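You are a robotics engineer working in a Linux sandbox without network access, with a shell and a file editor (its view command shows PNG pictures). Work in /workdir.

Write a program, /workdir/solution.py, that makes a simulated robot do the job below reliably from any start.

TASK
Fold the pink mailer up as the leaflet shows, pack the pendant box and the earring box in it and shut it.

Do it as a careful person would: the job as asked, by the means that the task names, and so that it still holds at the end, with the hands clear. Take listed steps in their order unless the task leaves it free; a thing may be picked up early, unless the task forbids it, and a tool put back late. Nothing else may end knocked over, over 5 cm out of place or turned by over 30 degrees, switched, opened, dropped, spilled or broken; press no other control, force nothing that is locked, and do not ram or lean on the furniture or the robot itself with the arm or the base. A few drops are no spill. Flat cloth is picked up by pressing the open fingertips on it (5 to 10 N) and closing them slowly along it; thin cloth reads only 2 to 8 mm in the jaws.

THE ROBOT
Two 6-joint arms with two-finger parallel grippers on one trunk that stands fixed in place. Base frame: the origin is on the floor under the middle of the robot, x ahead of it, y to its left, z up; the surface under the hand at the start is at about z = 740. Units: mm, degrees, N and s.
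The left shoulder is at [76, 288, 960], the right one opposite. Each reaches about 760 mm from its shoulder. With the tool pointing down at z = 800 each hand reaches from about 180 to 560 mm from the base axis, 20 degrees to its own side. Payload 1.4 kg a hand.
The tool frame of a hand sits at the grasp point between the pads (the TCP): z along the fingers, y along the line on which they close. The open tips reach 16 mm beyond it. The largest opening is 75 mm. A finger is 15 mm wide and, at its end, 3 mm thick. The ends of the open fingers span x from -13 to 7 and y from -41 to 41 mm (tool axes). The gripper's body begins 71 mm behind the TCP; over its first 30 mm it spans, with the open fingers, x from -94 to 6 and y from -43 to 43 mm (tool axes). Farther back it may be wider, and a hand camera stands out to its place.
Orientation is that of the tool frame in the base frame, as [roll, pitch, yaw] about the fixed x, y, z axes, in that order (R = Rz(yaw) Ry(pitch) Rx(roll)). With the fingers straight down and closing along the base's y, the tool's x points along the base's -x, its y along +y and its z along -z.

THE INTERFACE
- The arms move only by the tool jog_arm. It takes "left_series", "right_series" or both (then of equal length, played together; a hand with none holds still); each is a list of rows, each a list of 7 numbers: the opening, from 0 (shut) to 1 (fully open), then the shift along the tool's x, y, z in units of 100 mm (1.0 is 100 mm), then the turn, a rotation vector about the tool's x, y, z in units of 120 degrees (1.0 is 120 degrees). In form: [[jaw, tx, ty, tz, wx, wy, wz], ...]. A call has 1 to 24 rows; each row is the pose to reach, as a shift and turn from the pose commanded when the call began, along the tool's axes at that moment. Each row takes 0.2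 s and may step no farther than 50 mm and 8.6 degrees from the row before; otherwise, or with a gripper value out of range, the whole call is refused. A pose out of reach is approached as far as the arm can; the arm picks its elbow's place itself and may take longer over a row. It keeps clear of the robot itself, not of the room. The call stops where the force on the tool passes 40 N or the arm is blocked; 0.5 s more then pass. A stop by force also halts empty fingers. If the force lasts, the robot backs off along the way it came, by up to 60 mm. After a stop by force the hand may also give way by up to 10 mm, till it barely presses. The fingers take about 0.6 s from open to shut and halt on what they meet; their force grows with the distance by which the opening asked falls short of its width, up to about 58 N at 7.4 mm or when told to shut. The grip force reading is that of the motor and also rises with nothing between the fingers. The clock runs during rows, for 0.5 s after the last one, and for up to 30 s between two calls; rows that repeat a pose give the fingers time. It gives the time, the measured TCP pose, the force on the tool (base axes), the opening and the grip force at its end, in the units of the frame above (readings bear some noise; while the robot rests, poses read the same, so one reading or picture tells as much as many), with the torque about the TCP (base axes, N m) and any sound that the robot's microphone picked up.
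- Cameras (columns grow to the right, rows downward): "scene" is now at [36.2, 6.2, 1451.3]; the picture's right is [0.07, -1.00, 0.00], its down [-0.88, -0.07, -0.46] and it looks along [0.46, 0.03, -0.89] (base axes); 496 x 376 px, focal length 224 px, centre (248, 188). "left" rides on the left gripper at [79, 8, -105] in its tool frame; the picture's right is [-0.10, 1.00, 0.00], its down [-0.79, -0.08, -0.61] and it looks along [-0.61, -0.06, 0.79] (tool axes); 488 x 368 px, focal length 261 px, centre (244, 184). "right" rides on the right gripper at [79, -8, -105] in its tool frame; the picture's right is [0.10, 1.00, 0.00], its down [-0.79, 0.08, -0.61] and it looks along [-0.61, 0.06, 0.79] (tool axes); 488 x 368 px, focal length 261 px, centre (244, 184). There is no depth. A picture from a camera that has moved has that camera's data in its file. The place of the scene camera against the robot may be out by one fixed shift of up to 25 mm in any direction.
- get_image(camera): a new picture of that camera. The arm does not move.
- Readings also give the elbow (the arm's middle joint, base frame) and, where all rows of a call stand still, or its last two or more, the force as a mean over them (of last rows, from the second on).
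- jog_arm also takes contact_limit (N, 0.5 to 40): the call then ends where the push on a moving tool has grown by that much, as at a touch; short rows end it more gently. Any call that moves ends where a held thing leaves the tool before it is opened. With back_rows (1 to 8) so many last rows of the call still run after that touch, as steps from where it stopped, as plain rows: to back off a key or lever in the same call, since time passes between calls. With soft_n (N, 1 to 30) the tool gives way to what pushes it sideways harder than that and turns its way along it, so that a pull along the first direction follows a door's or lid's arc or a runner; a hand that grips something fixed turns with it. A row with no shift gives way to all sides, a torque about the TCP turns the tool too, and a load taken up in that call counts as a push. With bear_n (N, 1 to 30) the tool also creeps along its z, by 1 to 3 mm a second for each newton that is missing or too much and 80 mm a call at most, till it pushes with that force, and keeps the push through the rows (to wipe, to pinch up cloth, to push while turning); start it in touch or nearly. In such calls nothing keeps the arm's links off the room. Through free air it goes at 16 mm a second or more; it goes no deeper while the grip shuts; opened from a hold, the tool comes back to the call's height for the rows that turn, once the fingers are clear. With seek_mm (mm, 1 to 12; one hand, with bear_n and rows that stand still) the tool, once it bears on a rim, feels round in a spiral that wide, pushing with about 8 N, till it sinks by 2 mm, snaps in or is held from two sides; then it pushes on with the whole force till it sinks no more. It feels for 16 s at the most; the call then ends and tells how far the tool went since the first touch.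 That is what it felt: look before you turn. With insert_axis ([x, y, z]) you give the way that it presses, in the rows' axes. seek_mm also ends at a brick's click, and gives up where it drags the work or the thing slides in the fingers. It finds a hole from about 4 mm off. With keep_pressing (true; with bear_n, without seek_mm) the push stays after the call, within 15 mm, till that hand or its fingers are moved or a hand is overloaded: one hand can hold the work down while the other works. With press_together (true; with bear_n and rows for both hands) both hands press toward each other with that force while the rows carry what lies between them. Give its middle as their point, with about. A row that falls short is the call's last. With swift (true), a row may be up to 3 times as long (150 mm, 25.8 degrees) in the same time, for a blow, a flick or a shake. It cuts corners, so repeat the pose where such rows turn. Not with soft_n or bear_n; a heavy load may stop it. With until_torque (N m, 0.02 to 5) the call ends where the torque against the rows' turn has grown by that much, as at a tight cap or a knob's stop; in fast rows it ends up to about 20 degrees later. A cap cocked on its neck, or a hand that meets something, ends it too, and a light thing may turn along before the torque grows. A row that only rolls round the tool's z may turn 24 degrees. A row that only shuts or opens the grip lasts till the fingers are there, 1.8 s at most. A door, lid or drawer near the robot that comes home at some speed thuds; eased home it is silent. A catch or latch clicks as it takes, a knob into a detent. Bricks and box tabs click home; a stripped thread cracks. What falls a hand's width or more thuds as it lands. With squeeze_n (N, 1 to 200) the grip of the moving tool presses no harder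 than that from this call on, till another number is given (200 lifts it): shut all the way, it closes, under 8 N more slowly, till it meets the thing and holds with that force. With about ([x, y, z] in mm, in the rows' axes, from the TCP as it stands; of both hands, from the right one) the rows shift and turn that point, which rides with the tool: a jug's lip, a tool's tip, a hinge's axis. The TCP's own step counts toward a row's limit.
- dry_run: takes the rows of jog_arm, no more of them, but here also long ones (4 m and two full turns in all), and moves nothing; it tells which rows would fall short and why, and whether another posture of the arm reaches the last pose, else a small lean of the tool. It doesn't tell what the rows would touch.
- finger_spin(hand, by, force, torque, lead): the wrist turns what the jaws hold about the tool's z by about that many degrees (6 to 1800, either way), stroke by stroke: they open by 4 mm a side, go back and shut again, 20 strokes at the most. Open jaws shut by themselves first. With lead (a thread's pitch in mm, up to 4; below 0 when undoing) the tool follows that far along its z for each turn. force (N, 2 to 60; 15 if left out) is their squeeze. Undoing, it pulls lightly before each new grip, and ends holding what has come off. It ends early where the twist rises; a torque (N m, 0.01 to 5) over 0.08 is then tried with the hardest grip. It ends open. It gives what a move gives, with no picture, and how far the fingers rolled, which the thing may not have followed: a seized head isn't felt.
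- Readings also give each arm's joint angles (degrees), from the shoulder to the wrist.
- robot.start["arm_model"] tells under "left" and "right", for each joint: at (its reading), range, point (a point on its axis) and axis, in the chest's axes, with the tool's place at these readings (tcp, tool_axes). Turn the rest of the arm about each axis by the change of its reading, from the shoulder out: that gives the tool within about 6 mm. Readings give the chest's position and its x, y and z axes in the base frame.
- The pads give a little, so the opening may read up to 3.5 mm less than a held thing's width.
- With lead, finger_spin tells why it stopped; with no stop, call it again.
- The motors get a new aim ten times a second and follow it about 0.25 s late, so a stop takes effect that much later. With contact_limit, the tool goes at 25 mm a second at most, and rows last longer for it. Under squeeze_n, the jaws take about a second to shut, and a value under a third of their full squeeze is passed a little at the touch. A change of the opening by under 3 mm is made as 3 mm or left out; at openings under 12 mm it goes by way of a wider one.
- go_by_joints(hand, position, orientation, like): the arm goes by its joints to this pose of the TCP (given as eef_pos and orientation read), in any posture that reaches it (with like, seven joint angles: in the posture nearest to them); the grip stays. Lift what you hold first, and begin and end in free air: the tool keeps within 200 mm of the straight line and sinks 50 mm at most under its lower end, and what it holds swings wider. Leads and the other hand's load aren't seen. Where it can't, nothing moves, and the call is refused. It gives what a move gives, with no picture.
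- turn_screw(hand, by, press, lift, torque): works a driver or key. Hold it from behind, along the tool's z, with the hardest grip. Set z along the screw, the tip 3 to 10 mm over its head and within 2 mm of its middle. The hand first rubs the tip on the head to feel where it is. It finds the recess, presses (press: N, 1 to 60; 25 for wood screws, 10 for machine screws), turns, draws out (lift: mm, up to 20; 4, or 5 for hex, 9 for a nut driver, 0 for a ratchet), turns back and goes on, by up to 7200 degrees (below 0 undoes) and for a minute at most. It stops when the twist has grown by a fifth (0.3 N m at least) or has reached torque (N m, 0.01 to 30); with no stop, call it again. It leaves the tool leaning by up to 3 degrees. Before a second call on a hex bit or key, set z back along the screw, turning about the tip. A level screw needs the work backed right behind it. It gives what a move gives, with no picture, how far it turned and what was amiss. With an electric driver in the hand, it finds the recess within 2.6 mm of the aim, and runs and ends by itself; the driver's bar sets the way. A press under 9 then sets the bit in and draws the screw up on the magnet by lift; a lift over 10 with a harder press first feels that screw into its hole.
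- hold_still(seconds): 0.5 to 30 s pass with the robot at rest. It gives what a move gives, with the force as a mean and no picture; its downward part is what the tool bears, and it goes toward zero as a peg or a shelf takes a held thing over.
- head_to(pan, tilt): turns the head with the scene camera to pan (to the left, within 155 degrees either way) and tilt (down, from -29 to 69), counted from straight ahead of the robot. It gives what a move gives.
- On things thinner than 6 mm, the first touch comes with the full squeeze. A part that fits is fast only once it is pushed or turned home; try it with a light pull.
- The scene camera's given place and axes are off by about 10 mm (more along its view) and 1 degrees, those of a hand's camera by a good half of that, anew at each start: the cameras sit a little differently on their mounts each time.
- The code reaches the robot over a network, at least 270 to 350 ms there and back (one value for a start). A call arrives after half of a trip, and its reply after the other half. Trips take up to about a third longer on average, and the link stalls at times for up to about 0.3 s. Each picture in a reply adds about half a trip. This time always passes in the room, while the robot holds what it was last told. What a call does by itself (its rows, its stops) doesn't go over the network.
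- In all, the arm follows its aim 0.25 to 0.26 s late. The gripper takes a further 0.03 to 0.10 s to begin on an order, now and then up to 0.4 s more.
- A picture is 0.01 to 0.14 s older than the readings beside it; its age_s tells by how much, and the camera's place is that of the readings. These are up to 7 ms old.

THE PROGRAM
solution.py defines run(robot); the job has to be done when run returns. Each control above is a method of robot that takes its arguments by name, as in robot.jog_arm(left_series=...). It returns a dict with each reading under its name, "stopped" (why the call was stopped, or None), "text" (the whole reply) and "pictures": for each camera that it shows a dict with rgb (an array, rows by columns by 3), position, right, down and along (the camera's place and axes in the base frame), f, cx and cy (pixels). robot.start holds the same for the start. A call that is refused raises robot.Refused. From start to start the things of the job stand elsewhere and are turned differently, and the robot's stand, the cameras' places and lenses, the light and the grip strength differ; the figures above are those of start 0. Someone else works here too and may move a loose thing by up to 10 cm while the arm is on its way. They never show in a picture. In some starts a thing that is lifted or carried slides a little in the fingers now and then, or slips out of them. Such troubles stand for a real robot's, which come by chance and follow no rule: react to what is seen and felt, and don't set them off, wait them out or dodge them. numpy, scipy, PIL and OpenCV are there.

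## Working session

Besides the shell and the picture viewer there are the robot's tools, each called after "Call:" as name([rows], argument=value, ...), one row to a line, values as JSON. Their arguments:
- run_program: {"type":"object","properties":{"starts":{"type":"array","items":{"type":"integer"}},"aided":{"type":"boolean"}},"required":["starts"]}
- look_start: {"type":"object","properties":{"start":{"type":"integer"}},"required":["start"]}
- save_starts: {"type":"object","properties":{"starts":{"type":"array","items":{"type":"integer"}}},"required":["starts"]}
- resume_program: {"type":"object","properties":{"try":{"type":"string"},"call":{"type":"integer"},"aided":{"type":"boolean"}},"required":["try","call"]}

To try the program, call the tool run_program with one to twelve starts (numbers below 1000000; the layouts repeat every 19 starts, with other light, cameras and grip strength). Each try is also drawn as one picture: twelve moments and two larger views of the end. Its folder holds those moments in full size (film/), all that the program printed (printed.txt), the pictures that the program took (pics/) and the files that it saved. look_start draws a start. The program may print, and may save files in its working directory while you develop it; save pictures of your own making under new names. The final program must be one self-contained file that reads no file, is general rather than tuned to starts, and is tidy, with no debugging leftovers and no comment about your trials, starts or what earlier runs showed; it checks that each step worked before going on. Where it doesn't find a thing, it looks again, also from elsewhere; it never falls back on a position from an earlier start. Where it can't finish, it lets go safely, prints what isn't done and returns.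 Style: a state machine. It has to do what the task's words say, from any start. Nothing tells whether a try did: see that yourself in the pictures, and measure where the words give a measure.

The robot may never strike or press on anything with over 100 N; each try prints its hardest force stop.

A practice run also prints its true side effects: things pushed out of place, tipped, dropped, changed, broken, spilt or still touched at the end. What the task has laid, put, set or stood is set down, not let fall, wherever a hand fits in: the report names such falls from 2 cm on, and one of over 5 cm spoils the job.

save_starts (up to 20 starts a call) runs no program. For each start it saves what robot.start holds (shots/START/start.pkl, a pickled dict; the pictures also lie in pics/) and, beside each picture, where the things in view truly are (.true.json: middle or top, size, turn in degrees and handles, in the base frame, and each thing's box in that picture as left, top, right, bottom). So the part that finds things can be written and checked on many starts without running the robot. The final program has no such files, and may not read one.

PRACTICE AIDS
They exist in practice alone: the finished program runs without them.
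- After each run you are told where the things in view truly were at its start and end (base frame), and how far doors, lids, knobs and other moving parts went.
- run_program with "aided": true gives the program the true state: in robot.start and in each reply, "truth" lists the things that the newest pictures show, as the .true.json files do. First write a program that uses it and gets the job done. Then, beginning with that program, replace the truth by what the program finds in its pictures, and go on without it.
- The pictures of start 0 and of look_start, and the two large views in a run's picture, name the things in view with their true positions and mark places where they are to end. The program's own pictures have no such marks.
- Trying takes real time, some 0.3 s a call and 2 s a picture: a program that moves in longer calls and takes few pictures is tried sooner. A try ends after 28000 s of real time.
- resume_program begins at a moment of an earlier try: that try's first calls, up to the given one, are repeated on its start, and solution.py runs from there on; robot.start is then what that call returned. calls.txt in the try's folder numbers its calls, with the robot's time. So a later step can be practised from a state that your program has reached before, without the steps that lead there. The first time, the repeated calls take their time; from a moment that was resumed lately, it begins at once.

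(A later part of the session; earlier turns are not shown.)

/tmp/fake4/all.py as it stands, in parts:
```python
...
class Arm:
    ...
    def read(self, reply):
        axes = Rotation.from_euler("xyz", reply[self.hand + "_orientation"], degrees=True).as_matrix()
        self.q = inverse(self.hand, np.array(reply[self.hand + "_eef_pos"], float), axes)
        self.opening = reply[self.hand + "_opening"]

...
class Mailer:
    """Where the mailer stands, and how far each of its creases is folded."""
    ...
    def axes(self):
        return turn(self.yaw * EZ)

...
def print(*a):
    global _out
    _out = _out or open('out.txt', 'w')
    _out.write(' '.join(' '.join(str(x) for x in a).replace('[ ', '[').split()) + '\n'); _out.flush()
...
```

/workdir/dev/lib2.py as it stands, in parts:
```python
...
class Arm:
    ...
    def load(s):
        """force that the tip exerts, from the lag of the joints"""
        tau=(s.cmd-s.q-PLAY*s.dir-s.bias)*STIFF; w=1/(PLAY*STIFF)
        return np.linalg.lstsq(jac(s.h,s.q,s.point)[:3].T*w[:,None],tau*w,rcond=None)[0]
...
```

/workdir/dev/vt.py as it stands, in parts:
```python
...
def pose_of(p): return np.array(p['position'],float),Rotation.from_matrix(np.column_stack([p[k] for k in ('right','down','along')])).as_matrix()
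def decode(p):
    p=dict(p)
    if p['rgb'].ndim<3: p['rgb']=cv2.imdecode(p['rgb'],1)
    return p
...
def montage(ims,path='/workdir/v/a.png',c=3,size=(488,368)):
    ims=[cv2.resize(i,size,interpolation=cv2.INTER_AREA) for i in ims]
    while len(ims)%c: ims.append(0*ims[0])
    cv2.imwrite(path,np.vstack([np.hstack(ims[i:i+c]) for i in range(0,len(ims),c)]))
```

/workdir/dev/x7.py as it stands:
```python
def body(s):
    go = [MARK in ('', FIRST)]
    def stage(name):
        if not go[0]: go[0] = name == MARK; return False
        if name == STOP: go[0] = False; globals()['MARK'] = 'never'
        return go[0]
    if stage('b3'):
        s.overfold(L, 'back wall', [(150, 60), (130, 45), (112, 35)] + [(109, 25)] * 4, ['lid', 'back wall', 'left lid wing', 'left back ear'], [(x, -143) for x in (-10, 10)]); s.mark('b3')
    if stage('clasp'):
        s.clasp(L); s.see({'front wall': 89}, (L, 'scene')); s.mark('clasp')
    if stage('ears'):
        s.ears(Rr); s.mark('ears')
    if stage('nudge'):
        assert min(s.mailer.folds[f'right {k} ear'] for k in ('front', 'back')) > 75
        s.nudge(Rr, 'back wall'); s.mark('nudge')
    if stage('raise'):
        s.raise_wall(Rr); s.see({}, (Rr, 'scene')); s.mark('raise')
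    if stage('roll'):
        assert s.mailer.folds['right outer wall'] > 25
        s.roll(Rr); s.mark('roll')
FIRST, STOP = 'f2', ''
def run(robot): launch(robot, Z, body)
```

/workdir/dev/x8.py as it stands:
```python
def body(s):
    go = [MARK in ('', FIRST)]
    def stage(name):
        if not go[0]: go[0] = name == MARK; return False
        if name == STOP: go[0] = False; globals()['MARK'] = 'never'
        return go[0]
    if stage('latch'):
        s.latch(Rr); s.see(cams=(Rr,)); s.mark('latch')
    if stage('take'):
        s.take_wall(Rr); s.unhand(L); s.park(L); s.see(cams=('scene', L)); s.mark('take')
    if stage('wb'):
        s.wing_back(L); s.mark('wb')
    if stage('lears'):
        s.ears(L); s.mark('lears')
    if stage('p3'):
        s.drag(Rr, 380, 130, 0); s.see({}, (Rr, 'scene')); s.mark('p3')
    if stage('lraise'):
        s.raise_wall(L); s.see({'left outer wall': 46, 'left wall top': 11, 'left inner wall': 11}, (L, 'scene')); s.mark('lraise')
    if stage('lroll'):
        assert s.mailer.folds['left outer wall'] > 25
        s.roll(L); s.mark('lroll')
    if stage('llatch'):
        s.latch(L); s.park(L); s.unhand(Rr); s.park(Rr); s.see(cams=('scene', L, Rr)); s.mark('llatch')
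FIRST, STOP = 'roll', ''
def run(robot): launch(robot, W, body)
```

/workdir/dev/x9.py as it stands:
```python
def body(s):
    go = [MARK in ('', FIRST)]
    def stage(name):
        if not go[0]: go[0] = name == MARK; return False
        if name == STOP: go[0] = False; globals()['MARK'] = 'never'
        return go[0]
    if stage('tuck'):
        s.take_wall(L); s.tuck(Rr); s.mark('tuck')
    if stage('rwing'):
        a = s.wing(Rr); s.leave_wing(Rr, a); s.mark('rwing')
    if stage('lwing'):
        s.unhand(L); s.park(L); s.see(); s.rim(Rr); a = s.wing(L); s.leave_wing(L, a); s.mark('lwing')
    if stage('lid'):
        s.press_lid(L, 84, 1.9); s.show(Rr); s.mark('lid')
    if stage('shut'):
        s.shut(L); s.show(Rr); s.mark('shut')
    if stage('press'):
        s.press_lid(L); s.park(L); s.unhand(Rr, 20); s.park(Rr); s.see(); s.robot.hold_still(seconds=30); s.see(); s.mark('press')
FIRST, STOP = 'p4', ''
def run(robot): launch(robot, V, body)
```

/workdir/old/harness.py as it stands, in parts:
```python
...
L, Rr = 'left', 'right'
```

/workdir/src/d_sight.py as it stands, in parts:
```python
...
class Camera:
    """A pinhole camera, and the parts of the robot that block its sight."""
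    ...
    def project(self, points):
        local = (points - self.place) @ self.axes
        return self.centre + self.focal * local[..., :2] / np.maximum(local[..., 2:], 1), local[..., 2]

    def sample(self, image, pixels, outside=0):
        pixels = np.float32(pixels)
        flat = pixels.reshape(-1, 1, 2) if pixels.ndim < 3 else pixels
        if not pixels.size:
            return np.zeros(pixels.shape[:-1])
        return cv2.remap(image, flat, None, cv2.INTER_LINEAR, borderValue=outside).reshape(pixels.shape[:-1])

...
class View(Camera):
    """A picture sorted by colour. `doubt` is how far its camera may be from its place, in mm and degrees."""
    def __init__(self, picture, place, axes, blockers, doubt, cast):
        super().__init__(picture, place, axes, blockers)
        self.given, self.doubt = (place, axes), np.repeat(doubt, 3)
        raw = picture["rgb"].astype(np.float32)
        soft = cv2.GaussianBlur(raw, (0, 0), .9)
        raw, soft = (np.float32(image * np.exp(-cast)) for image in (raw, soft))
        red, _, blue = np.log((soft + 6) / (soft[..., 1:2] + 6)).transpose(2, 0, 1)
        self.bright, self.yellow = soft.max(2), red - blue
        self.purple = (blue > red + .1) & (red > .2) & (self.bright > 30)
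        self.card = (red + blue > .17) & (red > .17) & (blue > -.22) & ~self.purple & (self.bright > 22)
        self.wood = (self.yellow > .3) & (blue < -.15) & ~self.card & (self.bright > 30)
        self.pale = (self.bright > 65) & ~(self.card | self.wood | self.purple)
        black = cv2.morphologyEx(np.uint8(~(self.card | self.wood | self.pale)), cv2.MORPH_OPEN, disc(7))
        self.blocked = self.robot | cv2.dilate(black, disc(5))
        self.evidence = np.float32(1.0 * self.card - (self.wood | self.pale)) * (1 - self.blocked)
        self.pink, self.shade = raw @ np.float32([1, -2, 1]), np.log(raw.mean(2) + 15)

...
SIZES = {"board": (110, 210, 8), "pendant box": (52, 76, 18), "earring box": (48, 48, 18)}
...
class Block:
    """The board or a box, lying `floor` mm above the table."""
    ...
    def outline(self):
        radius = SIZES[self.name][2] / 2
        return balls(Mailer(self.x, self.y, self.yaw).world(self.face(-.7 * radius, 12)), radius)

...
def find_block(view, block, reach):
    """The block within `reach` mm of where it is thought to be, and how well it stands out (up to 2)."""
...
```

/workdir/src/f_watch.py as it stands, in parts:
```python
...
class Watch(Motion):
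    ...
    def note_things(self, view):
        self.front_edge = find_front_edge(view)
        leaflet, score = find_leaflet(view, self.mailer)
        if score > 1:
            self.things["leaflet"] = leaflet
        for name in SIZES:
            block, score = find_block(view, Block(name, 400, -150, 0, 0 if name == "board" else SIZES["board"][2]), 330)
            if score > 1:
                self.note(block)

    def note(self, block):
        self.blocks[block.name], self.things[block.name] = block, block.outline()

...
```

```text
truly, parts that move: pink mailer front wall turns from 90 (shut) to 0 (open) degrees: 0 at the start, 0 to 0 on the way, 0 at the end; pink mailer right front ear turns from 90 (shut) to 0 (open) degrees: -0 at the start, -0 to -0 on the way, 0 at the end; pink mailer right outer wall turns from 90 (shut) to 0 (open) degrees: -0 at the start, -0 to -0 on the way, 0 at the end; pink mailer right wall top turns from 90 (shut) to 0 (open) degrees: 0 at the start, 0 to 0 on the way, -0 at the end; pink mailer right inner wall turns from 90 (shut) to 0 (open) degrees: 0 at the start, 0 to 0 on the way, -0 at the end; pink mailer left front ear turns from 90 (shut) to 0 (open) degrees: -0 at the start, -0 to -0 on the way, 0 at the end; pink mailer back wall turns from 90 (shut) to 0 (open) degrees: -0 at the start, -0 to -0 on the way, 0 at the end; pink mailer right back ear turns from 90 (shut) to 0 (open) degrees: 0 at the start, 0 to 0 on the way, 0 at the end

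start 6: the program ran to its end; ended at 224 s after 75 calls; force stops 0; side effects: none; picture: runs/078_start6/film.png
truly, at the start (base frame, mm): pink mailer middle [495.0, 218.0, 741.0], turned -101.0 degrees; pendant box middle [577.0, -188.0, 757.0], turned 157.0 degrees; pink mailer inside top [498.0, 217.0, 743.0], turned -101.0 degrees; earring box middle [618.0, -91.0, 757.0], turned 157.0 degrees; pink mailer front wall middle [411.0, 234.0, 741.0], turned to 0.0 degrees (shut 90.0, open 0.0); pink mailer right front ear middle [392.0, 127.0, 741.0], turned to -0.0 degrees (shut 90.0, open 0.0); pink mailer left front ear middle [432.0, 340.0, 741.0], turned to -0.0 degrees (shut 90.0, open 0.0); pink mailer right outer wall middle [472.0, 100.0, 741.0], turned to -0.0 degrees (shut 90.0, open 0.0); pink mailer right wall top middle [466.0, 66.0, 741.0], turned to 0.0 degrees (shut 90.0, open 0.0); pink mailer left outer wall middle [517.0, 336.0, 741.0], turned to -0.0 degrees (shut 90.0, open 0.0); pink mailer right inner wall middle [460.0, 32.0, 741.0], turned to 0.0 degrees (shut 90.0, open 0.0); pink mailer left wall top middle [523.0, 370.0, 741.0], turned to 0.0 degrees (shut 90.0, open 0.0); pink mailer back wall middle [579.0, 202.0, 741.0], turned to -0.0 degrees (shut 90.0, open 0.0); pink mailer left inner wall middle [529.0, 404.0, 741.0], turned to 0.0 degrees (shut 90.0, open 0.0); pink mailer right back ear middle [557.0, 96.0, 741.0], turned to 0.0 degrees (shut 90.0, open 0.0); pink mailer left back ear middle [597.0, 309.0, 741.0], turned to 0.0 degrees (shut 90.0, open 0.0)
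truly, at the end (base frame, mm): pink mailer middle [496.0, 219.0, 742.0], turned -101.0 degrees; pendant box middle [577.0, -188.0, 757.0], turned 157.0 degrees; pink mailer inside top [499.0, 219.0, 743.0], turned -101.0 degrees; earring box middle [618.0, -91.0, 757.0], turned 157.0 degrees; pink mailer left front ear middle [433.0, 342.0, 742.0], turned to 0.0 degrees (shut 90.0, open 0.0); pink mailer front wall middle [412.0, 235.0, 742.0], turned to 0.0 degrees (shut 90.0, open 0.0); pink mailer left wall top middle [524.0, 372.0, 742.0], turned to -0.0 degrees (shut 90.0, open 0.0); pink mailer left outer wall middle [518.0, 337.0, 742.0], turned to 0.0 degrees (shut 90.0, open 0.0); pink mailer left inner wall middle [530.0, 405.0, 742.0], turned to -0.0 degrees (shut 90.0, open 0.0); pink mailer right front ear middle [393.0, 128.0, 742.0], turned to 0.0 degrees (shut 90.0, open 0.0); pink mailer left back ear middle [598.0, 311.0, 742.0], turned to 0.0 degrees (shut 90.0, open 0.0); pink mailer back wall middle [580.0, 204.0, 742.0], turned to -0.0 degrees (shut 90.0, open 0.0); pink mailer right outer wall middle [473.0, 101.0, 742.0], turned to 0.0 degrees (shut 90.0, open 0.0); pink mailer right wall top middle [467.0, 67.0, 742.0], turned to -0.1 degrees (shut 90.0, open 0.0)
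truly, parts that move: pink mailer front wall turns from 90 (shut) to 0 (open) degrees: 0 at the start, 0 to 0 on the way, 0 at the end; pink mailer right front ear turns from 90 (shut) to 0 (open) degrees: -0 at the start, -0 to -0 on the way, 0 at the end; pink mailer left front ear turns from 90 (shut) to 0 (open) degrees: -0 at the start, -0 to -0 on the way, 0 at the end; pink mailer right outer wall turns from 90 (shut) to 0 (open) degrees: -0 at the start, -0 to -0 on the way, 0 at the end; pink mailer right wall top turns from 90 (shut) to 0 (open) degrees: 0 at the start, -0.2 to 0 on the way, -0.1 at the end; pink mailer left outer wall turns from 90 (shut) to 0 (open) degrees: -0 at the start, -0 to -0 on the way, 0 at the end; pink mailer right inner wall turns from 90 (shut) to 0 (open) degrees: 0 at the start, 0 to 0.2 on the way, 0.1 at the end; pink mailer left wall top turns from 90 (shut) to 0 (open) degrees: 0 at the start, 0 to 0 on the way, -0 at the end

start 7: the program ran to its end; ended at 242 s after 83 calls; force stops 0; side effects: none; picture: runs/078_start7/film.png
truly, at the start (base frame, mm): pink mailer middle [290.0, 56.0, 741.0], turned -68.0 degrees; pendant box middle [389.0, -315.0, 757.0], turned -173.0 degrees; pink mailer inside top [293.0, 57.0, 743.0], turned -68.0 degrees; earring box middle [376.0, -210.0, 757.0], turned -173.0 degrees; order board middle [383.0, -265.0, 744.0], turned -173.0 degrees; pink mailer front wall middle [211.0, 24.0, 741.0], turned to 0.0 degrees (shut 90.0, open 0.0); pink mailer back wall middle [369.0, 88.0, 741.0], turned to -0.0 degrees (shut 90.0, open 0.0); pink mailer right outer wall middle [335.0, -55.0, 741.0], turned to -0.0 degrees (shut 90.0, open 0.0); pink mailer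 left outer wall middle [245.0, 167.0, 741.0], turned to -0.0 degrees (shut 90.0, open 0.0); pink mailer right inner wall middle [360.0, -120.0, 741.0], turned to 0.0 degrees (shut 90.0, open 0.0); pink mailer right front ear middle [252.0, -76.0, 741.0], turned to -0.0 degrees (shut 90.0, open 0.0); pink mailer left front ear middle [171.0, 125.0, 741.0], turned to -0.0 degrees (shut 90.0, open 0.0); pink mailer right back ear middle [408.0, -14.0, 741.0], turned to 0.0 degrees (shut 90.0, open 0.0); pink mailer left back ear middle [327.0, 188.0, 741.0], turned to 0.0 degrees (shut 90.0, open 0.0); pink mailer right wall top middle [348.0, -88.0, 741.0], turned to 0.0 degrees (shut 90.0, open 0.0); pink mailer left wall top middle [232.0, 199.0, 741.0], turned to 0.0 degrees (shut 90.0, open 0.0)
truly, at the end (base frame, mm): pink mailer middle [290.0, 57.0, 742.0], turned -68.0 degrees; pendant box middle [389.0, -315.0, 757.0], turned -173.0 degrees; pink mailer inside top [294.0, 59.0, 743.0], turned -68.0 degrees; earring box middle [376.0, -210.0, 757.0], turned -173.0 degrees; order board middle [383.0, -265.0, 744.0], turned -173.0 degrees; pink mailer left inner wall middle [219.0, 232.0, 742.0], turned to -0.0 degrees (shut 90.0, open 0.0); pink mailer left lid wing middle [409.0, 214.0, 742.0], turned to 0.0 degrees (shut 90.0, open 0.0); pink mailer left back ear middle [327.0, 190.0, 742.0], turned to 0.0 degrees (shut 90.0, open 0.0); pink mailer left wall top middle [231.0, 200.0, 742.0], turned to -0.0 degrees (shut 90.0, open 0.0); pink mailer left outer wall middle [245.0, 168.0, 742.0], turned to 0.0 degrees (shut 90.0, open 0.0); pink mailer right inner wall middle [362.0, -118.0, 742.0], turned to 0.1 degrees (shut 90.0, open 0.0); pink mailer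 lid middle [447.0, 121.0, 742.0], turned to 0.0 degrees (shut 90.0, open 0.0); pink mailer left front ear middle [171.0, 126.0, 742.0], turned to 0.0 degrees (shut 90.0, open 0.0); pink mailer back wall middle [369.0, 90.0, 742.0], turned to 0.0 degrees (shut 90.0, open 0.0); pink mailer right wall top middle [349.0, -86.0, 742.0], turned to -0.1 degrees (shut 90.0, open 0.0); pink mailer tuck flap middle [521.0, 152.0, 742.0], turned to -0.0 degrees (shut 90.0, open 0.0)
truly, parts that move: pink mailer front wall turns from 90 (shut) to 0 (open) degrees: 0 at the start, 0 to 0 on the way, 0 at the end; pink mailer back wall turns from 90 (shut) to 0 (open) degrees: -0 at the start, -0 to -0 on the way, 0 at the end; pink mailer right outer wall turns from 90 (shut) to 0 (open) degrees: -0 at the start, -0 to -0 on the way, 0 at the end; pink mailer left outer wall turns from 90 (shut) to 0 (open) degrees: -0 at the start, -0 to -0 on the way, 0 at the end; pink mailer right inner wall turns from 90 (shut) to 0 (open) degrees: 0 at the start, 0 to 0.1 on the way, 0.1 at the end; pink mailer right front ear turns from 90 (shut) to 0 (open) degrees: -0 at the start, -0 to -0 on the way, -0 at the end; pink mailer left front ear turns from 90 (shut) to 0 (open) degrees: -0 at the start, -0 to -0 on the way, 0 at the end; pink mailer right back ear turns from 90 (shut) to 0 (open) degrees: 0 at the start, 0 to 0 on the way, 0 at the end

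start 8: the program ran to its end; ended at 227 s after 76 calls; force stops 0; side effects: none; picture: runs/078_start8/film.png
truly, at the start (base frame, mm): pink mailer middle [382.0, 155.0, 741.0], turned -53.0 degrees; pendant box middle [494.0, -193.0, 757.0], turned -119.0 degrees; pink mailer inside top [385.0, 158.0, 743.0], turned -53.0 degrees; earring box middle [403.0, -142.0, 757.0], turned -119.0 degrees; pink mailer front wall middle [314.0, 104.0, 741.0], turned to 0.0 degrees (shut 90.0, open 0.0); pink mailer left front ear middle [249.0, 192.0, 741.0], turned to -0.0 degrees (shut 90.0, open 0.0); pink mailer left outer wall middle [310.0, 251.0, 741.0], turned to -0.0 degrees (shut 90.0, open 0.0); pink mailer right front ear middle [380.0, 18.0, 741.0], turned to -0.0 degrees (shut 90.0, open 0.0); pink mailer left wall top middle [289.0, 279.0, 741.0], turned to 0.0 degrees (shut 90.0, open 0.0); pink mailer back wall middle [450.0, 207.0, 741.0], turned to -0.0 degrees (shut 90.0, open 0.0); pink mailer right outer wall middle [454.0, 59.0, 741.0], turned to -0.0 degrees (shut 90.0, open 0.0); pink mailer left inner wall middle [268.0, 306.0, 741.0], turned to 0.0 degrees (shut 90.0, open 0.0); pink mailer left back ear middle [384.0, 293.0, 741.0], turned to 0.0 degrees (shut 90.0, open 0.0); pink mailer right wall top middle [475.0, 31.0, 741.0], turned to 0.0 degrees (shut 90.0, open 0.0); pink mailer right back ear middle [514.0, 119.0, 741.0], turned to 0.0 degrees (shut 90.0, open 0.0); pink mailer right inner wall middle [495.0, 4.0, 741.0], turned to 0.0 degrees (shut 90.0, open 0.0)
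truly, at the end (base frame, mm): pink mailer middle [382.0, 155.0, 742.0], turned -53.0 degrees; pendant box middle [494.0, -193.0, 757.0], turned -119.0 degrees; pink mailer inside top [385.0, 158.0, 743.0], turned -53.0 degrees; earring box middle [403.0, -142.0, 757.0], turned -119.0 degrees; pink mailer left inner wall middle [268.0, 307.0, 742.0], turned to -0.0 degrees (shut 90.0, open 0.0); pink mailer left wall top middle [289.0, 279.0, 742.0], turned to -0.0 degrees (shut 90.0, open 0.0); pink mailer left back ear middle [384.0, 293.0, 742.0], turned to 0.0 degrees (shut 90.0, open 0.0); pink mailer left outer wall middle [310.0, 251.0, 742.0], turned to 0.0 degrees (shut 90.0, open 0.0); pink mailer left lid wing middle [457.0, 337.0, 742.0], turned to 0.0 degrees (shut 90.0, open 0.0); pink mailer left front ear middle [249.0, 192.0, 742.0], turned to 0.0 degrees (shut 90.0, open 0.0); pink mailer back wall middle [450.0, 207.0, 742.0], turned to -0.0 degrees (shut 90.0, open 0.0); pink mailer lid middle [517.0, 257.0, 742.0], turned to 0.0 degrees (shut 90.0, open 0.0); order board middle [450.0, -169.0, 744.0], turned -119.0 degrees; pink mailer tuck flap middle [582.0, 305.0, 742.0], turned to 0.0 degrees (shut 90.0, open 0.0); pink mailer front wall middle [314.0, 104.0, 742.0], turned to 0.0 degrees (shut 90.0, open 0.0); pink mailer right back ear middle [514.0, 119.0, 742.0], turned to 0.0 degrees (shut 90.0, open 0.0)
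truly, parts that move: pink mailer front wall turns from 90 (shut) to 0 (open) degrees: 0 at the start, 0 to 0 on the way, 0 at the end; pink mailer left front ear turns from 90 (shut) to 0 (open) degrees: -0 at the start, -0 to -0 on the way, 0 at the end; pink mailer left outer wall turns from 90 (shut) to 0 (open) degrees: -0 at the start, -0 to -0 on the way, 0 at the end; pink mailer right front ear turns from 90 (shut) to 0 (open) degrees: -0 at the start, -0 to -0 on the way, 0 at the end; pink mailer left wall top turns from 90 (shut) to 0 (open) degrees: 0 at the start, 0 to 0 on the way, -0 at the end; pink mailer back wall turns from 90 (shut) to 0 (open) degrees: -0 at the start, -0 to -0 on the way, -0 at the end; pink mailer right outer wall turns from 90 (shut) to 0 (open) degrees: -0 at the start, -0 to -0 on the way, 0 at the end; pink mailer left inner wall turns from 90 (shut) to 0 (open) degrees: 0 at the start, 0 to 0 on the way, -0 at the end

start 9: the program ran to its end; ended at 204 s after 72 calls; force stops 0; side effects: none; picture: runs/078_start9/film.png
truly, at the start (base frame, mm): pink mailer middle [338.0, 101.0, 741.0], turned -72.0 degrees; pendant box middle [439.0, -204.0, 757.0], turned 41.0 degrees; pink mailer inside top [342.0, 102.0, 743.0], turned -72.0 degrees; earring box middle [508.0, -283.0, 757.0], turned 41.0 degrees; pink mailer front wall middle [257.0, 74.0, 741.0], turned to 0.0 degrees (shut 90.0, open 0.0); pink mailer back wall middle [419.0, 128.0, 741.0], turned to -0.0 degrees (shut 90.0, open 0.0); pink mailer left outer wall middle [300.0, 215.0, 741.0], turned to -0.0 degrees (shut 90.0, open 0.0); pink mailer left front ear middle [224.0, 178.0, 741.0], turned to -0.0 degrees (shut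 90.0, open 0.0); pink mailer right outer wall middle [376.0, -13.0, 741.0], turned to -0.0 degrees (shut 90.0, open 0.0); pink mailer right front ear middle [292.0, -29.0, 741.0], turned to -0.0 degrees (shut 90.0, open 0.0); pink mailer left back ear middle [384.0, 231.0, 741.0], turned to 0.0 degrees (shut 90.0, open 0.0); pink mailer left wall top middle [290.0, 248.0, 741.0], turned to 0.0 degrees (shut 90.0, open 0.0); pink mailer right back ear middle [452.0, 24.0, 741.0], turned to 0.0 degrees (shut 90.0, open 0.0); pink mailer right wall top middle [387.0, -46.0, 741.0], turned to 0.0 degrees (shut 90.0, open 0.0); pink mailer left inner wall middle [279.0, 281.0, 741.0], turned to 0.0 degrees (shut 90.0, open 0.0); pink mailer lid middle [499.0, 154.0, 741.0], turned to -0.0 degrees (shut 90.0, open 0.0)
truly, at the end (base frame, mm): pink mailer middle [339.0, 101.0, 742.0], turned -72.0 degrees; pendant box middle [439.0, -204.0, 757.0], turned 41.0 degrees; pink mailer inside top [343.0, 102.0, 743.0], turned -72.0 degrees; earring box middle [508.0, -283.0, 757.0], turned 41.0 degrees; pink mailer left inner wall middle [279.0, 280.0, 742.0], turned to -0.0 degrees (shut 90.0, open 0.0); pink mailer left wall top middle [290.0, 248.0, 742.0], turned to -0.0 degrees (shut 90.0, open 0.0); pink mailer left outer wall middle [301.0, 215.0, 742.0], turned to 0.0 degrees (shut 90.0, open 0.0); pink mailer left back ear middle [384.0, 231.0, 742.0], turned to 0.0 degrees (shut 90.0, open 0.0); pink mailer left lid wing middle [468.0, 250.0, 742.0], turned to 0.0 degrees (shut 90.0, open 0.0); order board middle [472.0, -241.0, 744.0], turned 41.0 degrees; pink mailer left front ear middle [225.0, 177.0, 742.0], turned to 0.0 degrees (shut 90.0, open 0.0); pink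 mailer back wall middle [420.0, 128.0, 741.0], turned to -0.0 degrees (shut 90.0, open 0.0); pink mailer lid middle [500.0, 155.0, 742.0], turned to 0.0 degrees (shut 90.0, open 0.0); pink mailer front wall middle [258.0, 74.0, 742.0], turned to 0.0 degrees (shut 90.0, open 0.0); pink mailer right inner wall middle [399.0, -78.0, 741.0], turned to 0.1 degrees (shut 90.0, open 0.0); pink mailer tuck flap middle [576.0, 180.0, 742.0], turned to 0.0 degrees (shut 90.0, open 0.0)
truly, parts that move: pink mailer front wall turns from 90 (shut) to 0 (open) degrees: 0 at the start, 0 to 0 on the way, 0 at the end; pink mailer back wall turns from 90 (shut) to 0 (open) degrees: -0 at the start, -0 to -0 on the way, -0 at the end; pink mailer left outer wall turns from 90 (shut) to 0 (open) degrees: -0 at the start, -0 to -0 on the way, 0 at the end; pink mailer left front ear turns from 90 (shut) to 0 (open) degrees: -0 at the start, -0 to -0 on the way, 0 at the end; pink mailer right outer wall turns from 90 (shut) to 0 (open) degrees: -0 at the start, -0 to -0 on the way, 0 at the end; pink mailer right front ear turns from 90 (shut) to 0 (open) degrees: -0 at the start, -0 to -0 on the way, -0 at the end; pink mailer left back ear turns from 90 (shut) to 0 (open) degrees: 0 at the start, 0 to 0 on the way, 0 at the end; pink mailer left wall top turns from 90 (shut) to 0 (open) degrees: 0 at the start, 0 to 0 on the way, -0 at the end
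```

```bash
cd /workdir; for n in 0 1 2 3 4 5 6 7 8 9; do grep -E "cal |!!|Could" runs/078_start$n/out.txt | sed "s/array//g; s/^/$n /" | cut -c1-230; done
cat > dev/t9.py <<'E'
exec(open('/workdir/dev/vt.py').read())
ims=[]
for r in sorted(glob.glob(f'runs/{sys.argv[1]}_*')):
    log=pickle.load(open(r+'/log.pkl','rb')); d=pickle.load(open(r+'/mark_2.pkl','rb'))
    p=decode([l for l in log if l[1]=='scene' and l[0]<=d['_n']][-1][2]); place,axes=pose_of(p); c=Camera(p,place+d['scene_error'][0],axes@d['scene_error'][1])
    im=p['rgb'][...,::-1].copy()
    for k,t in d['things'].items():
        for u in c.project(t[:,:3])[0][::1 if k=='leaflet' else 3]: cv2.circle(im,tuple(np.int32(u)),0,(0,255,0),-1)
    ims.append(im[:300,60:440])
montage(ims,c=4,size=(380,300))
E
python3 dev/t9.py 078
```

```text
0 cal 279.5 135.1 -18.7 gauge [-8.1 0.1 0.3] worst 2.3 edge 180.0 {'board': ([371., -249., 11.]), 'pendant box': ([362., -201., 14.]), 'earring box': ([384., -306., 13.])} leaflet 615.0
1 cal 391.8 190.3 -28.5 gauge [-5.2 -1.3 -0.1] worst 2.0 edge 188.0 {'board': ([503., -156., -17.]), 'pendant box': ([492., -204., -16.]), 'earring box': ([523., -104., 75.])} leaflet 634.0
2 cal 391.4 189.4 -9.3 gauge [3.9 -1.7 0.4] worst 2.5 edge 198.0 {'board': ([481., -156., -38.]), 'earring box': ([453., -201., 52.])} leaflet 679.0
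3 cal 359.5 71.9 -9.8 gauge [-5.1 2.3 0. ] worst 2.0 edge 190.0 {'board': ([422., -242., 68.]), 'pendant box': ([471., -262., 70.]), 'earring box': ([374., -224., 69.])} leaflet 620.0
4 cal 409.4 -26.0 -14.8 gauge [-15.7 0.2 -0. ] worst 3.1 edge 228.0 {'board': ([460., -310., -56.]), 'pendant box': ([503., -284., -54.]), 'earring box': ([418., -344., 34.])} leaflet 679.0
5 cal 350.4 190.6 -33.2 gauge [-16.2 3.3 0.4] worst 2.5 edge 172.0 {'board': ([286., -170., -5.]), 'pendant box': ([283., -219., -4.]), 'earring box': ([293., -113., 84.])} leaflet 608.0
6 cal 489.2 218.0 -10.3 gauge [-6. -0.9 0.5] worst 2.3 edge 330.0 {'board': ([592., -142., -22.]), 'pendant box': ([576., -190., -20.]), 'earring box': ([619., -94., 66.])} leaflet 828.0
7 cal 276.1 59.0 23.2 gauge [-13.6 2.2 1. ] worst 2.4 edge 168.0 {'board': ([375., -261., 8.]), 'pendant box': ([383., -313., 8.]), 'earring box': ([370., -209., 6.])} leaflet 589.0
8 cal 372.0 154.6 36.9 gauge [-9.8 -0.5 0. ] worst 2.5 edge 184.0 {'board': ([442., -170., 61.]), 'earring box': ([397., -144., 60.])} leaflet 666.0
9 cal 332.0 101.7 18.4 gauge [-6.6 1. -0. ] worst 1.7 edge 188.0 {'board': ([465., -240., 41.]), 'earring box': ([505., -286., -51.]), 'pendant box': ([434., -204., 39.])} leaflet 660.0
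```

View /workdir/v/a.png

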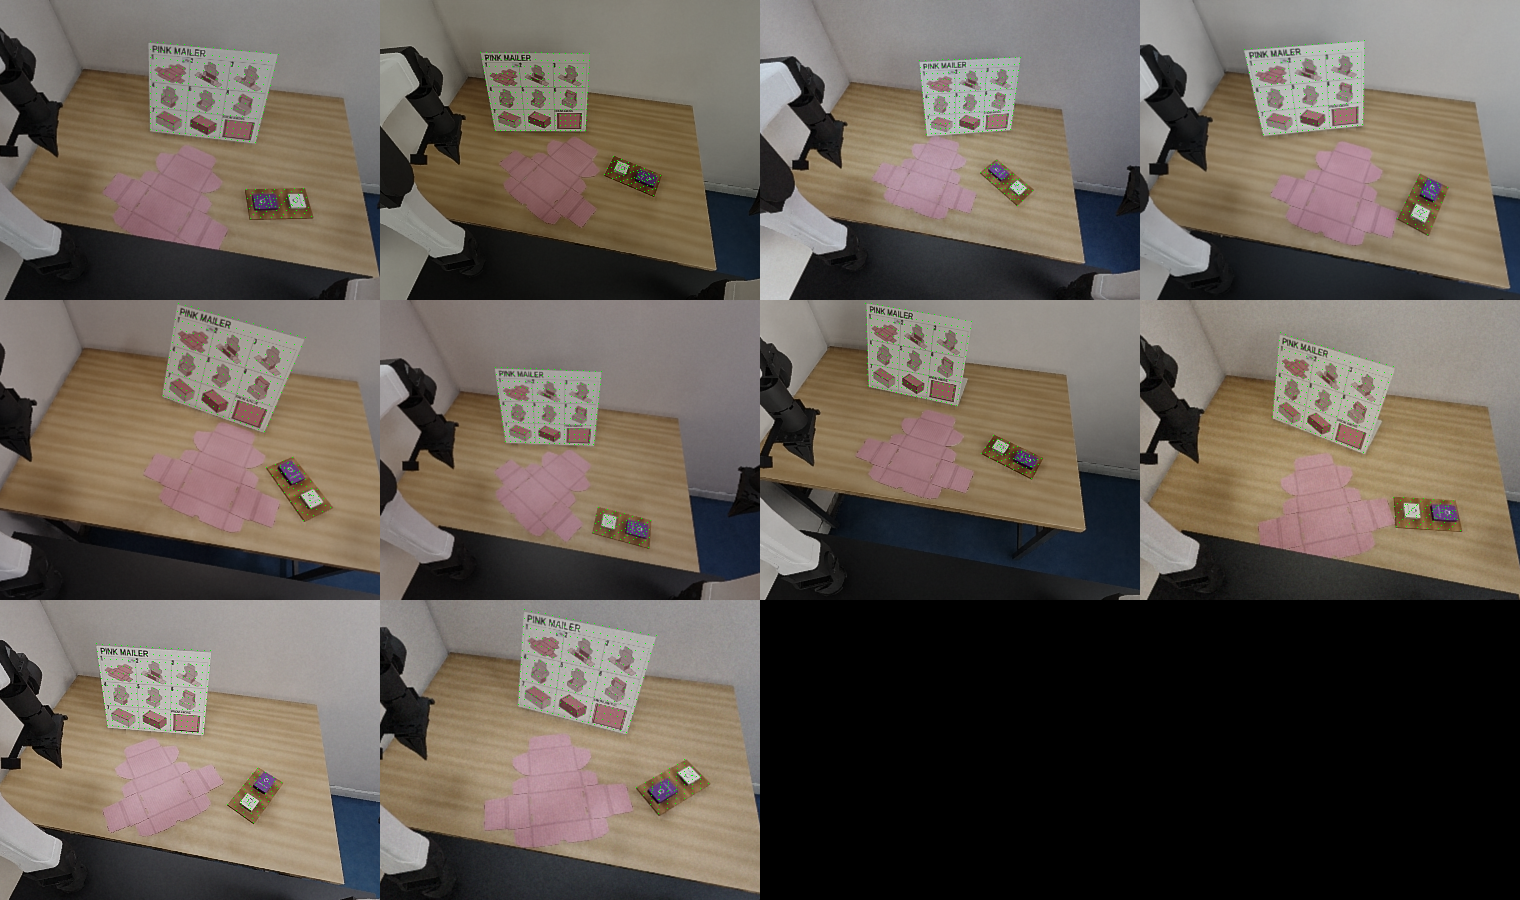

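```bash
cd /workdir; cat > dev/t10.py <<'E'
exec(open('/workdir/dev/vt.py').read())
np.set_printoptions(precision=2)
for r in sorted(glob.glob(f'runs/{sys.argv[1]}_*')):
    log=pickle.load(open(r+'/log.pkl','rb')); d=pickle.load(open(r+'/mark_2.pkl','rb'))
    p=decode([l for l in log if l[1]=='scene' and l[0]<=d['_n']][-1][2]); place,axes=pose_of(p); v=View(p,place+d['scene_error'][0],axes@d['scene_error'][1],[],(1,1),d['casts']['scene'])
    t=d['_truth']['pendant box']; b=Block('pendant box',t['centre'][0]+d['gauge'][0],t['centre'][1]+d['gauge'][1],t['yaw'],8)
    soft=cv2.GaussianBlur(p['rgb'].astype(np.float32),(0,0),.9)*np.exp(-d['casts']['scene']); L=np.float32(np.log((soft+6)/(soft[...,1:2]+6)))
    u=v.project(b.outline()[:,:3])[0]; m=v.project(Mailer(*d['_mailer']).outline(['base','lid'])[:,:3])[0]
    f=lambda u:[np.percentile(v.sample(np.ascontiguousarray(L[...,k]),u),[15,50,85]) for k in (0,2)]
    print(r[-2:],*f(u),'card',*f(m),'score',[round(float(find_block(v,Block(n,400,-150,0,8*(n!='board')),330)[1]),2) for n in SIZES], round(float(find_block(v,b,10)[1]),2))
E
python3 dev/t10.py 078
```

```text
t0 [0.4  0.5  0.52] [0.51 0.64 0.71] card [0.3  0.31 0.33] [0.04 0.05 0.05] score [1.32, 1.51, 1.78] 1.51
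t1 [0.43 0.52 0.55] [0.69 0.82 0.88] card [0.31 0.32 0.34] [0.11 0.12 0.12] score [1.3, 1.65, 1.58] 1.65
t2 [0.4  0.45 0.51] [0.41 0.54 0.58] card [0.25 0.26 0.28] [0.01 0.02 0.02] score [1.06, 0.91, 1.71] 0.91
t3 [0.36 0.45 0.49] [0.54 0.66 0.72] card [0.3  0.31 0.33] [0.03 0.04 0.05] score [1.36, 1.63, 1.84] 1.63
t4 [0.39 0.47 0.52] [0.5  0.58 0.64] card [0.27 0.29 0.32] [0.02 0.02 0.03] score [1.33, 1.23, 1.85] 1.23
t5 [0.37 0.44 0.48] [0.43 0.55 0.64] card [0.26 0.27 0.29] [0.03 0.03 0.04] score [1.06, 1.42, 1.77] 1.42
t6 [0.41 0.49 0.63] [0.62 0.73 0.77] card [0.29 0.31 0.32] [0.06 0.07 0.07] score [1.29, 1.64, 1.65] 1.64
t7 [0.39 0.46 0.52] [0.39 0.6  0.67] card [0.28 0.29 0.31] [0.03 0.04 0.05] score [1.32, 1.58, 1.84] 1.58
t8 [0.4  0.45 0.48] [0.42 0.49 0.52] card [0.25 0.26 0.28] [-0.04 -0.03 -0.03] score [1.15, 0.0, 1.77] 0.0
t9 [0.38 0.46 0.5 ] [0.47 0.57 0.62] card [0.28 0.29 0.32] [-0.03 -0.02 -0.01] score [1.26, 1.03, 1.84] 1.03
```

```bash
cd /workdir; cat dev/x3.py | cut -c1-260 | sed -n 1,200p | grep -n -A22 "def F2\|def front" | head -60
```

```text
(no output)
```

```bash
cd /workdir; python3 - <<'E'
s=open('src/d_sight.py').read()
s=s.replace("(blue > red + .1) & (red > .2) & (self.bright > 30)","(blue > red - .08) & (blue > .28) & (red > .2) & (self.bright > 30)")
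open('src/d_sight.py','w').write(s)
s=open('src/f_watch.py').read()
s=s.replace('''            if score > 1:
                self.note(block)''','''            if score > .7:
                self.note(block)''')
open('src/f_watch.py','w').write(s)
E
python3 dev/t10.py 078 | cut -d s -f2; grep -n "^def \|^class " dev/x3.py dev/x7.py dev/x8.py dev/x9.py | head -50; grep -n "F2" dev/x*.py | cut -c1-250
```

```text
core [1.39, 1.79, 1.78] 1.79
core [1.35, 1.7, 1.58] 1.7
core [1.2, 1.63, 1.71] 1.63
core [1.41, 1.79, 1.84] 1.79
core [1.43, 1.78, 1.85] 1.78
core [1.15, 1.76, 1.77] 1.76
core [1.34, 1.73, 1.65] 1.73
core [1.41, 1.82, 1.84] 1.82
core [1.44, 1.63, 1.77] 1.63
core [1.39, 1.75, 1.84] 1.75
dev/x3.py:1:class X(Strokes, Dev2):
dev/x3.py:90:def body(s):
dev/x3.py:131:def run(robot): launch(robot, X, body)
dev/x7.py:1:def body(s):
dev/x7.py:22:def run(robot): launch(robot, Z, body)
dev/x8.py:1:def body(s):
dev/x8.py:25:def run(robot): launch(robot, W, body)
dev/x9.py:1:def body(s):
dev/x9.py:20:def run(robot): launch(robot, V, body)
```

```bash
cd /workdir; cat dev/x7.py | cut -c1-330; grep -n "    def " dev/xlib.py | cut -c1-110 | tr '\n' ';' | cut -c1-2500
```

```text
def body(s):
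    go = [MARK in ('', FIRST)]
    def stage(name):
        if not go[0]: go[0] = name == MARK; return False
        if name == STOP: go[0] = False; globals()['MARK'] = 'never'
        return go[0]
    if stage('b3'):
        s.overfold(L, 'back wall', [(150, 60), (130, 45), (112, 35)] + [(109, 25)] * 4, ['lid', 'back wall', 'left lid wing', 'left back ear'], [(x, -143) for x in (-10, 10)]); s.mark('b3')
    if stage('clasp'):
        s.clasp(L); s.see({'front wall': 89}, (L, 'scene')); s.mark('clasp')
    if stage('ears'):
        s.ears(Rr); s.mark('ears')
    if stage('nudge'):
        assert min(s.mailer.folds[f'right {k} ear'] for k in ('front', 'back')) > 75
        s.nudge(Rr, 'back wall'); s.mark('nudge')
    if stage('raise'):
        s.raise_wall(Rr); s.see({}, (Rr, 'scene')); s.mark('raise')
    if stage('roll'):
        assert s.mailer.folds['right outer wall'] > 25
        s.roll(Rr); s.mark('roll')
FIRST, STOP = 'f2', ''
def run(robot): launch(robot, Z, body)
2:    def lift(s, h, wing, edge, wall, force, squeeze, places, skews, twists, depth=25):;4:        def folds(a): return {wing: 40, wall: a, **({'lid': 6 * min(1, a / 13)} if wall == 'back wall' else ;5:        def ride(aim, a, twist):;20:    def clasp(s, h):;31:    def now(s, h):;34:    def drag(s, h, x, y, yaw):;39:    def on(s, h, x, front, o, phi, r, out, jaw, force, finger):;43:    def raise_wall(s, h):;54:    def roll(s, h):;67:    def both_ears(s, h):;69:        def top(name, wall, angle, r):;72:        def aim(b, rf, rb, lean, **kw):;84:    def push(s, h, marks, aims, rest, more=()):;91:    def overfold(s, h, name, points, touched, holds, last=168, then=None, bend=False):;114:    def inner_mark(s, name, angle, point, moment, panel=None):;117:    def lid_back(s, h):;126:    def lift_front(s, h):;128: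        def ride(aim, a, e, twist):;145:    def insist(s, h, aim, way, within=4, most=6):;152:    def stroke(s, h, marks, touched):;155:    def overfold(s, h, name, points, touched, holds, then=None):;178:    def lid_back(s, h):;187:    def pin(s, h, places, others=None):;190:    def ears(s, h):;197:    def nudge(s, h, name):;204:    def latch(s, h):;215:    def take_wall(s, h, press=12):;221:    def unhand(s, h, jaw=26):;223:    def wing_back(s, h):;227:    def raise_wall(s, h, press=12):;242:    def drag(s, h, x, y, yaw):;248:    def pack(s, h, name, y):;262:    def wing(s, h, squeeze=20):;274:    def leave_wing(s, h, aims):;277:    def tuck(s, h, most=108):;281:    def rim(s, h, press=20):;288:    def shut(s, h, r=35):;299:    def press_lid(s, h):;305:    def tuck(s, h, most=135, r=30, depth=22):;317:    def press_lid(s, h, last=91, force=8):;321:    def span(s, l, t, rb, rf, y, side, tilt, press=0):;325:    def shut(s, h, rb=42, rf=32):;335:    def rim(s, h, press=16):;343:    def rim(s, h, press=16, jaw=10):;351:    def span(s, l, t, rb, rf, y, side, tilt, press=0, push=0):;355:    def shut(s, h, rf=30):;365:    def lower_lid(s, h):;369:    def anvil(s, h, rf=32):;374:            def on(l, f): m = s.mark_on('lid', l, (TUCK_HINGE + rf, k * y), 0, 'tuck flap'); return replac;383:    def tuck(s, h, most=105, back=-25, r=33, depth=26):;389:            def ride(l, t, f): return replace(s.riding(a, name, {}, {name: t, 'lid': l}), jaw=0, force=-f ;395:    def shut(s, h, rf=30):;400:            def on(l): return replace(flat, place=s.mark_on('lid', l, (TUCK_HINGE + rf, k * y), 0, 'tuck f;407:    def wing(s, h, squeeze=20):;419:    def tuck(s, h, most=138, ba
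```

```bash
cd /workdir; sed -n 1,19p dev/xlib.py | cut -c1-420; grep -rn "s.lift(" dev/ runs/0[5-7]*/solution.py | cut -d: -f3- | sort | uniq -c | cut -c1-300; grep -n "def scoop" -A10 old/*.py dev/x*.py dev/lib*.py | cut -c1-260 | head -24
```

```text
class X(Strokes, Dev2):
    def lift(s, h, wing, edge, wall, force, squeeze, places, skews, twists, depth=25):
        k = SIDE[h]; options = []
        def folds(a): return {wing: 40, wall: a, **({'lid': 6 * min(1, a / 13)} if wall == 'back wall' else {})}
        def ride(aim, a, twist):
            r = s.riding(aim, wing, {wing: 40}, folds(a))
            return replace(r, jaw=0, axes=r.axes @ turn(twist * a / 90 * EY), force=force * s.mailer.folded(folds(a)).frames()[wing][0][:, 2])
        for skew, twist in itertools.product(skews, twists):
            aims = s.scoop(wing, edge, depth, 40, tool(180, 50, 90 * k) @ turn(skew * EY))
            options.append(aims + [ride(aims[-1], a, twist) for a in (13, 30, 50, 70, 96)])
        aims = s.best(h, options, [wing])
        card = np.concatenate([s.standing(s.mailer.folded({wall: a})) for a in (60, 98)])
        hold = s.hold(OTHER[h], places, card, s.swept(h, aims[2::2]))
        s.slip_under(h, aims[:4]); s.grip(h, 0, squeeze); s.look_held(h)
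        s.move(step=10, **{h: aims[4:7]}); s.show(h); s.peek(h, 'scene')
        s.move(step=10, **{h: aims[7:]}); s.show(h); s.peek(h, 'scene')
        rest = replace(aims[6], force=(0, 0, 0))
        s.move(**{h: [replace(aims[7], force=(0, 0, 0)), rest]}); s.move(least=3, **{h: [replace(rest, jaw=40), rest.drawn_back(50, jaw=40)]})
        s.let_go(OTHER[h], hold)
      1         s.park(L); s.lift(L, 'left lid wing', (180, 131.3), 'back wall', 2, 5, [(x, y) for x in (-50, -35) for y in (-45, -20, 0)], (-35, -25, -15, -5), (30, 45, 60, 75)); s.see({'back wall': 48, 'left lid wing': 18}, (L, Rr, 'scene')); s.park(L); s.mark('b1')
      1         s.park(L); s.lift(Rr, 'right front ear', (-104, -130), 'front wall', 4, 20, [(x, y) for x in (-5, 5) for y in (45, 20, 0)], (-30, -15, 0), (-30, -45, -60, -75), 35)
old/f_strokes.py:180:    def scoop(self, name, edge, depth, slope, axes):
old/f_strokes.py-181-        """Aims that slip one finger under a panel's raised edge, tilt the panel to `slope` and close on it."""
old/f_strokes.py-182-        jaw, edge, out = 24, vec(*edge, 0), PANELS[name].outward
old/f_strokes.py-183-        lower = corner(axes, -EZ) * EX - np.sign(axes[2, 1]) * jaw / 2 * EY
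old/f_strokes.py-184-        held = self.mailer.folded({name: slope}).place(name, edge - depth * out + CARD / 2 * EZ)
old/f_strokes.py-185-        aim = Aim(edge + 7 * out + FINGER * abs(axes[2, 1]) * EZ, axes, jaw, point=lower)
old/f_strokes.py-186-        return [aim, aim.moved(-13 * out + 1.5 * EZ), replace(aim, place=held, force=EZ - out),
old/f_strokes.py-187-                Aim(held, axes, CARD + 2, EZ - out, lower * EX)]
old/f_strokes.py-188-
old/f_strokes.py-189-    def slip_under(self, hand, aims):
old/f_strokes.py-190-        """Feels for the table at the first aim, and goes through the others from just above it."""
```

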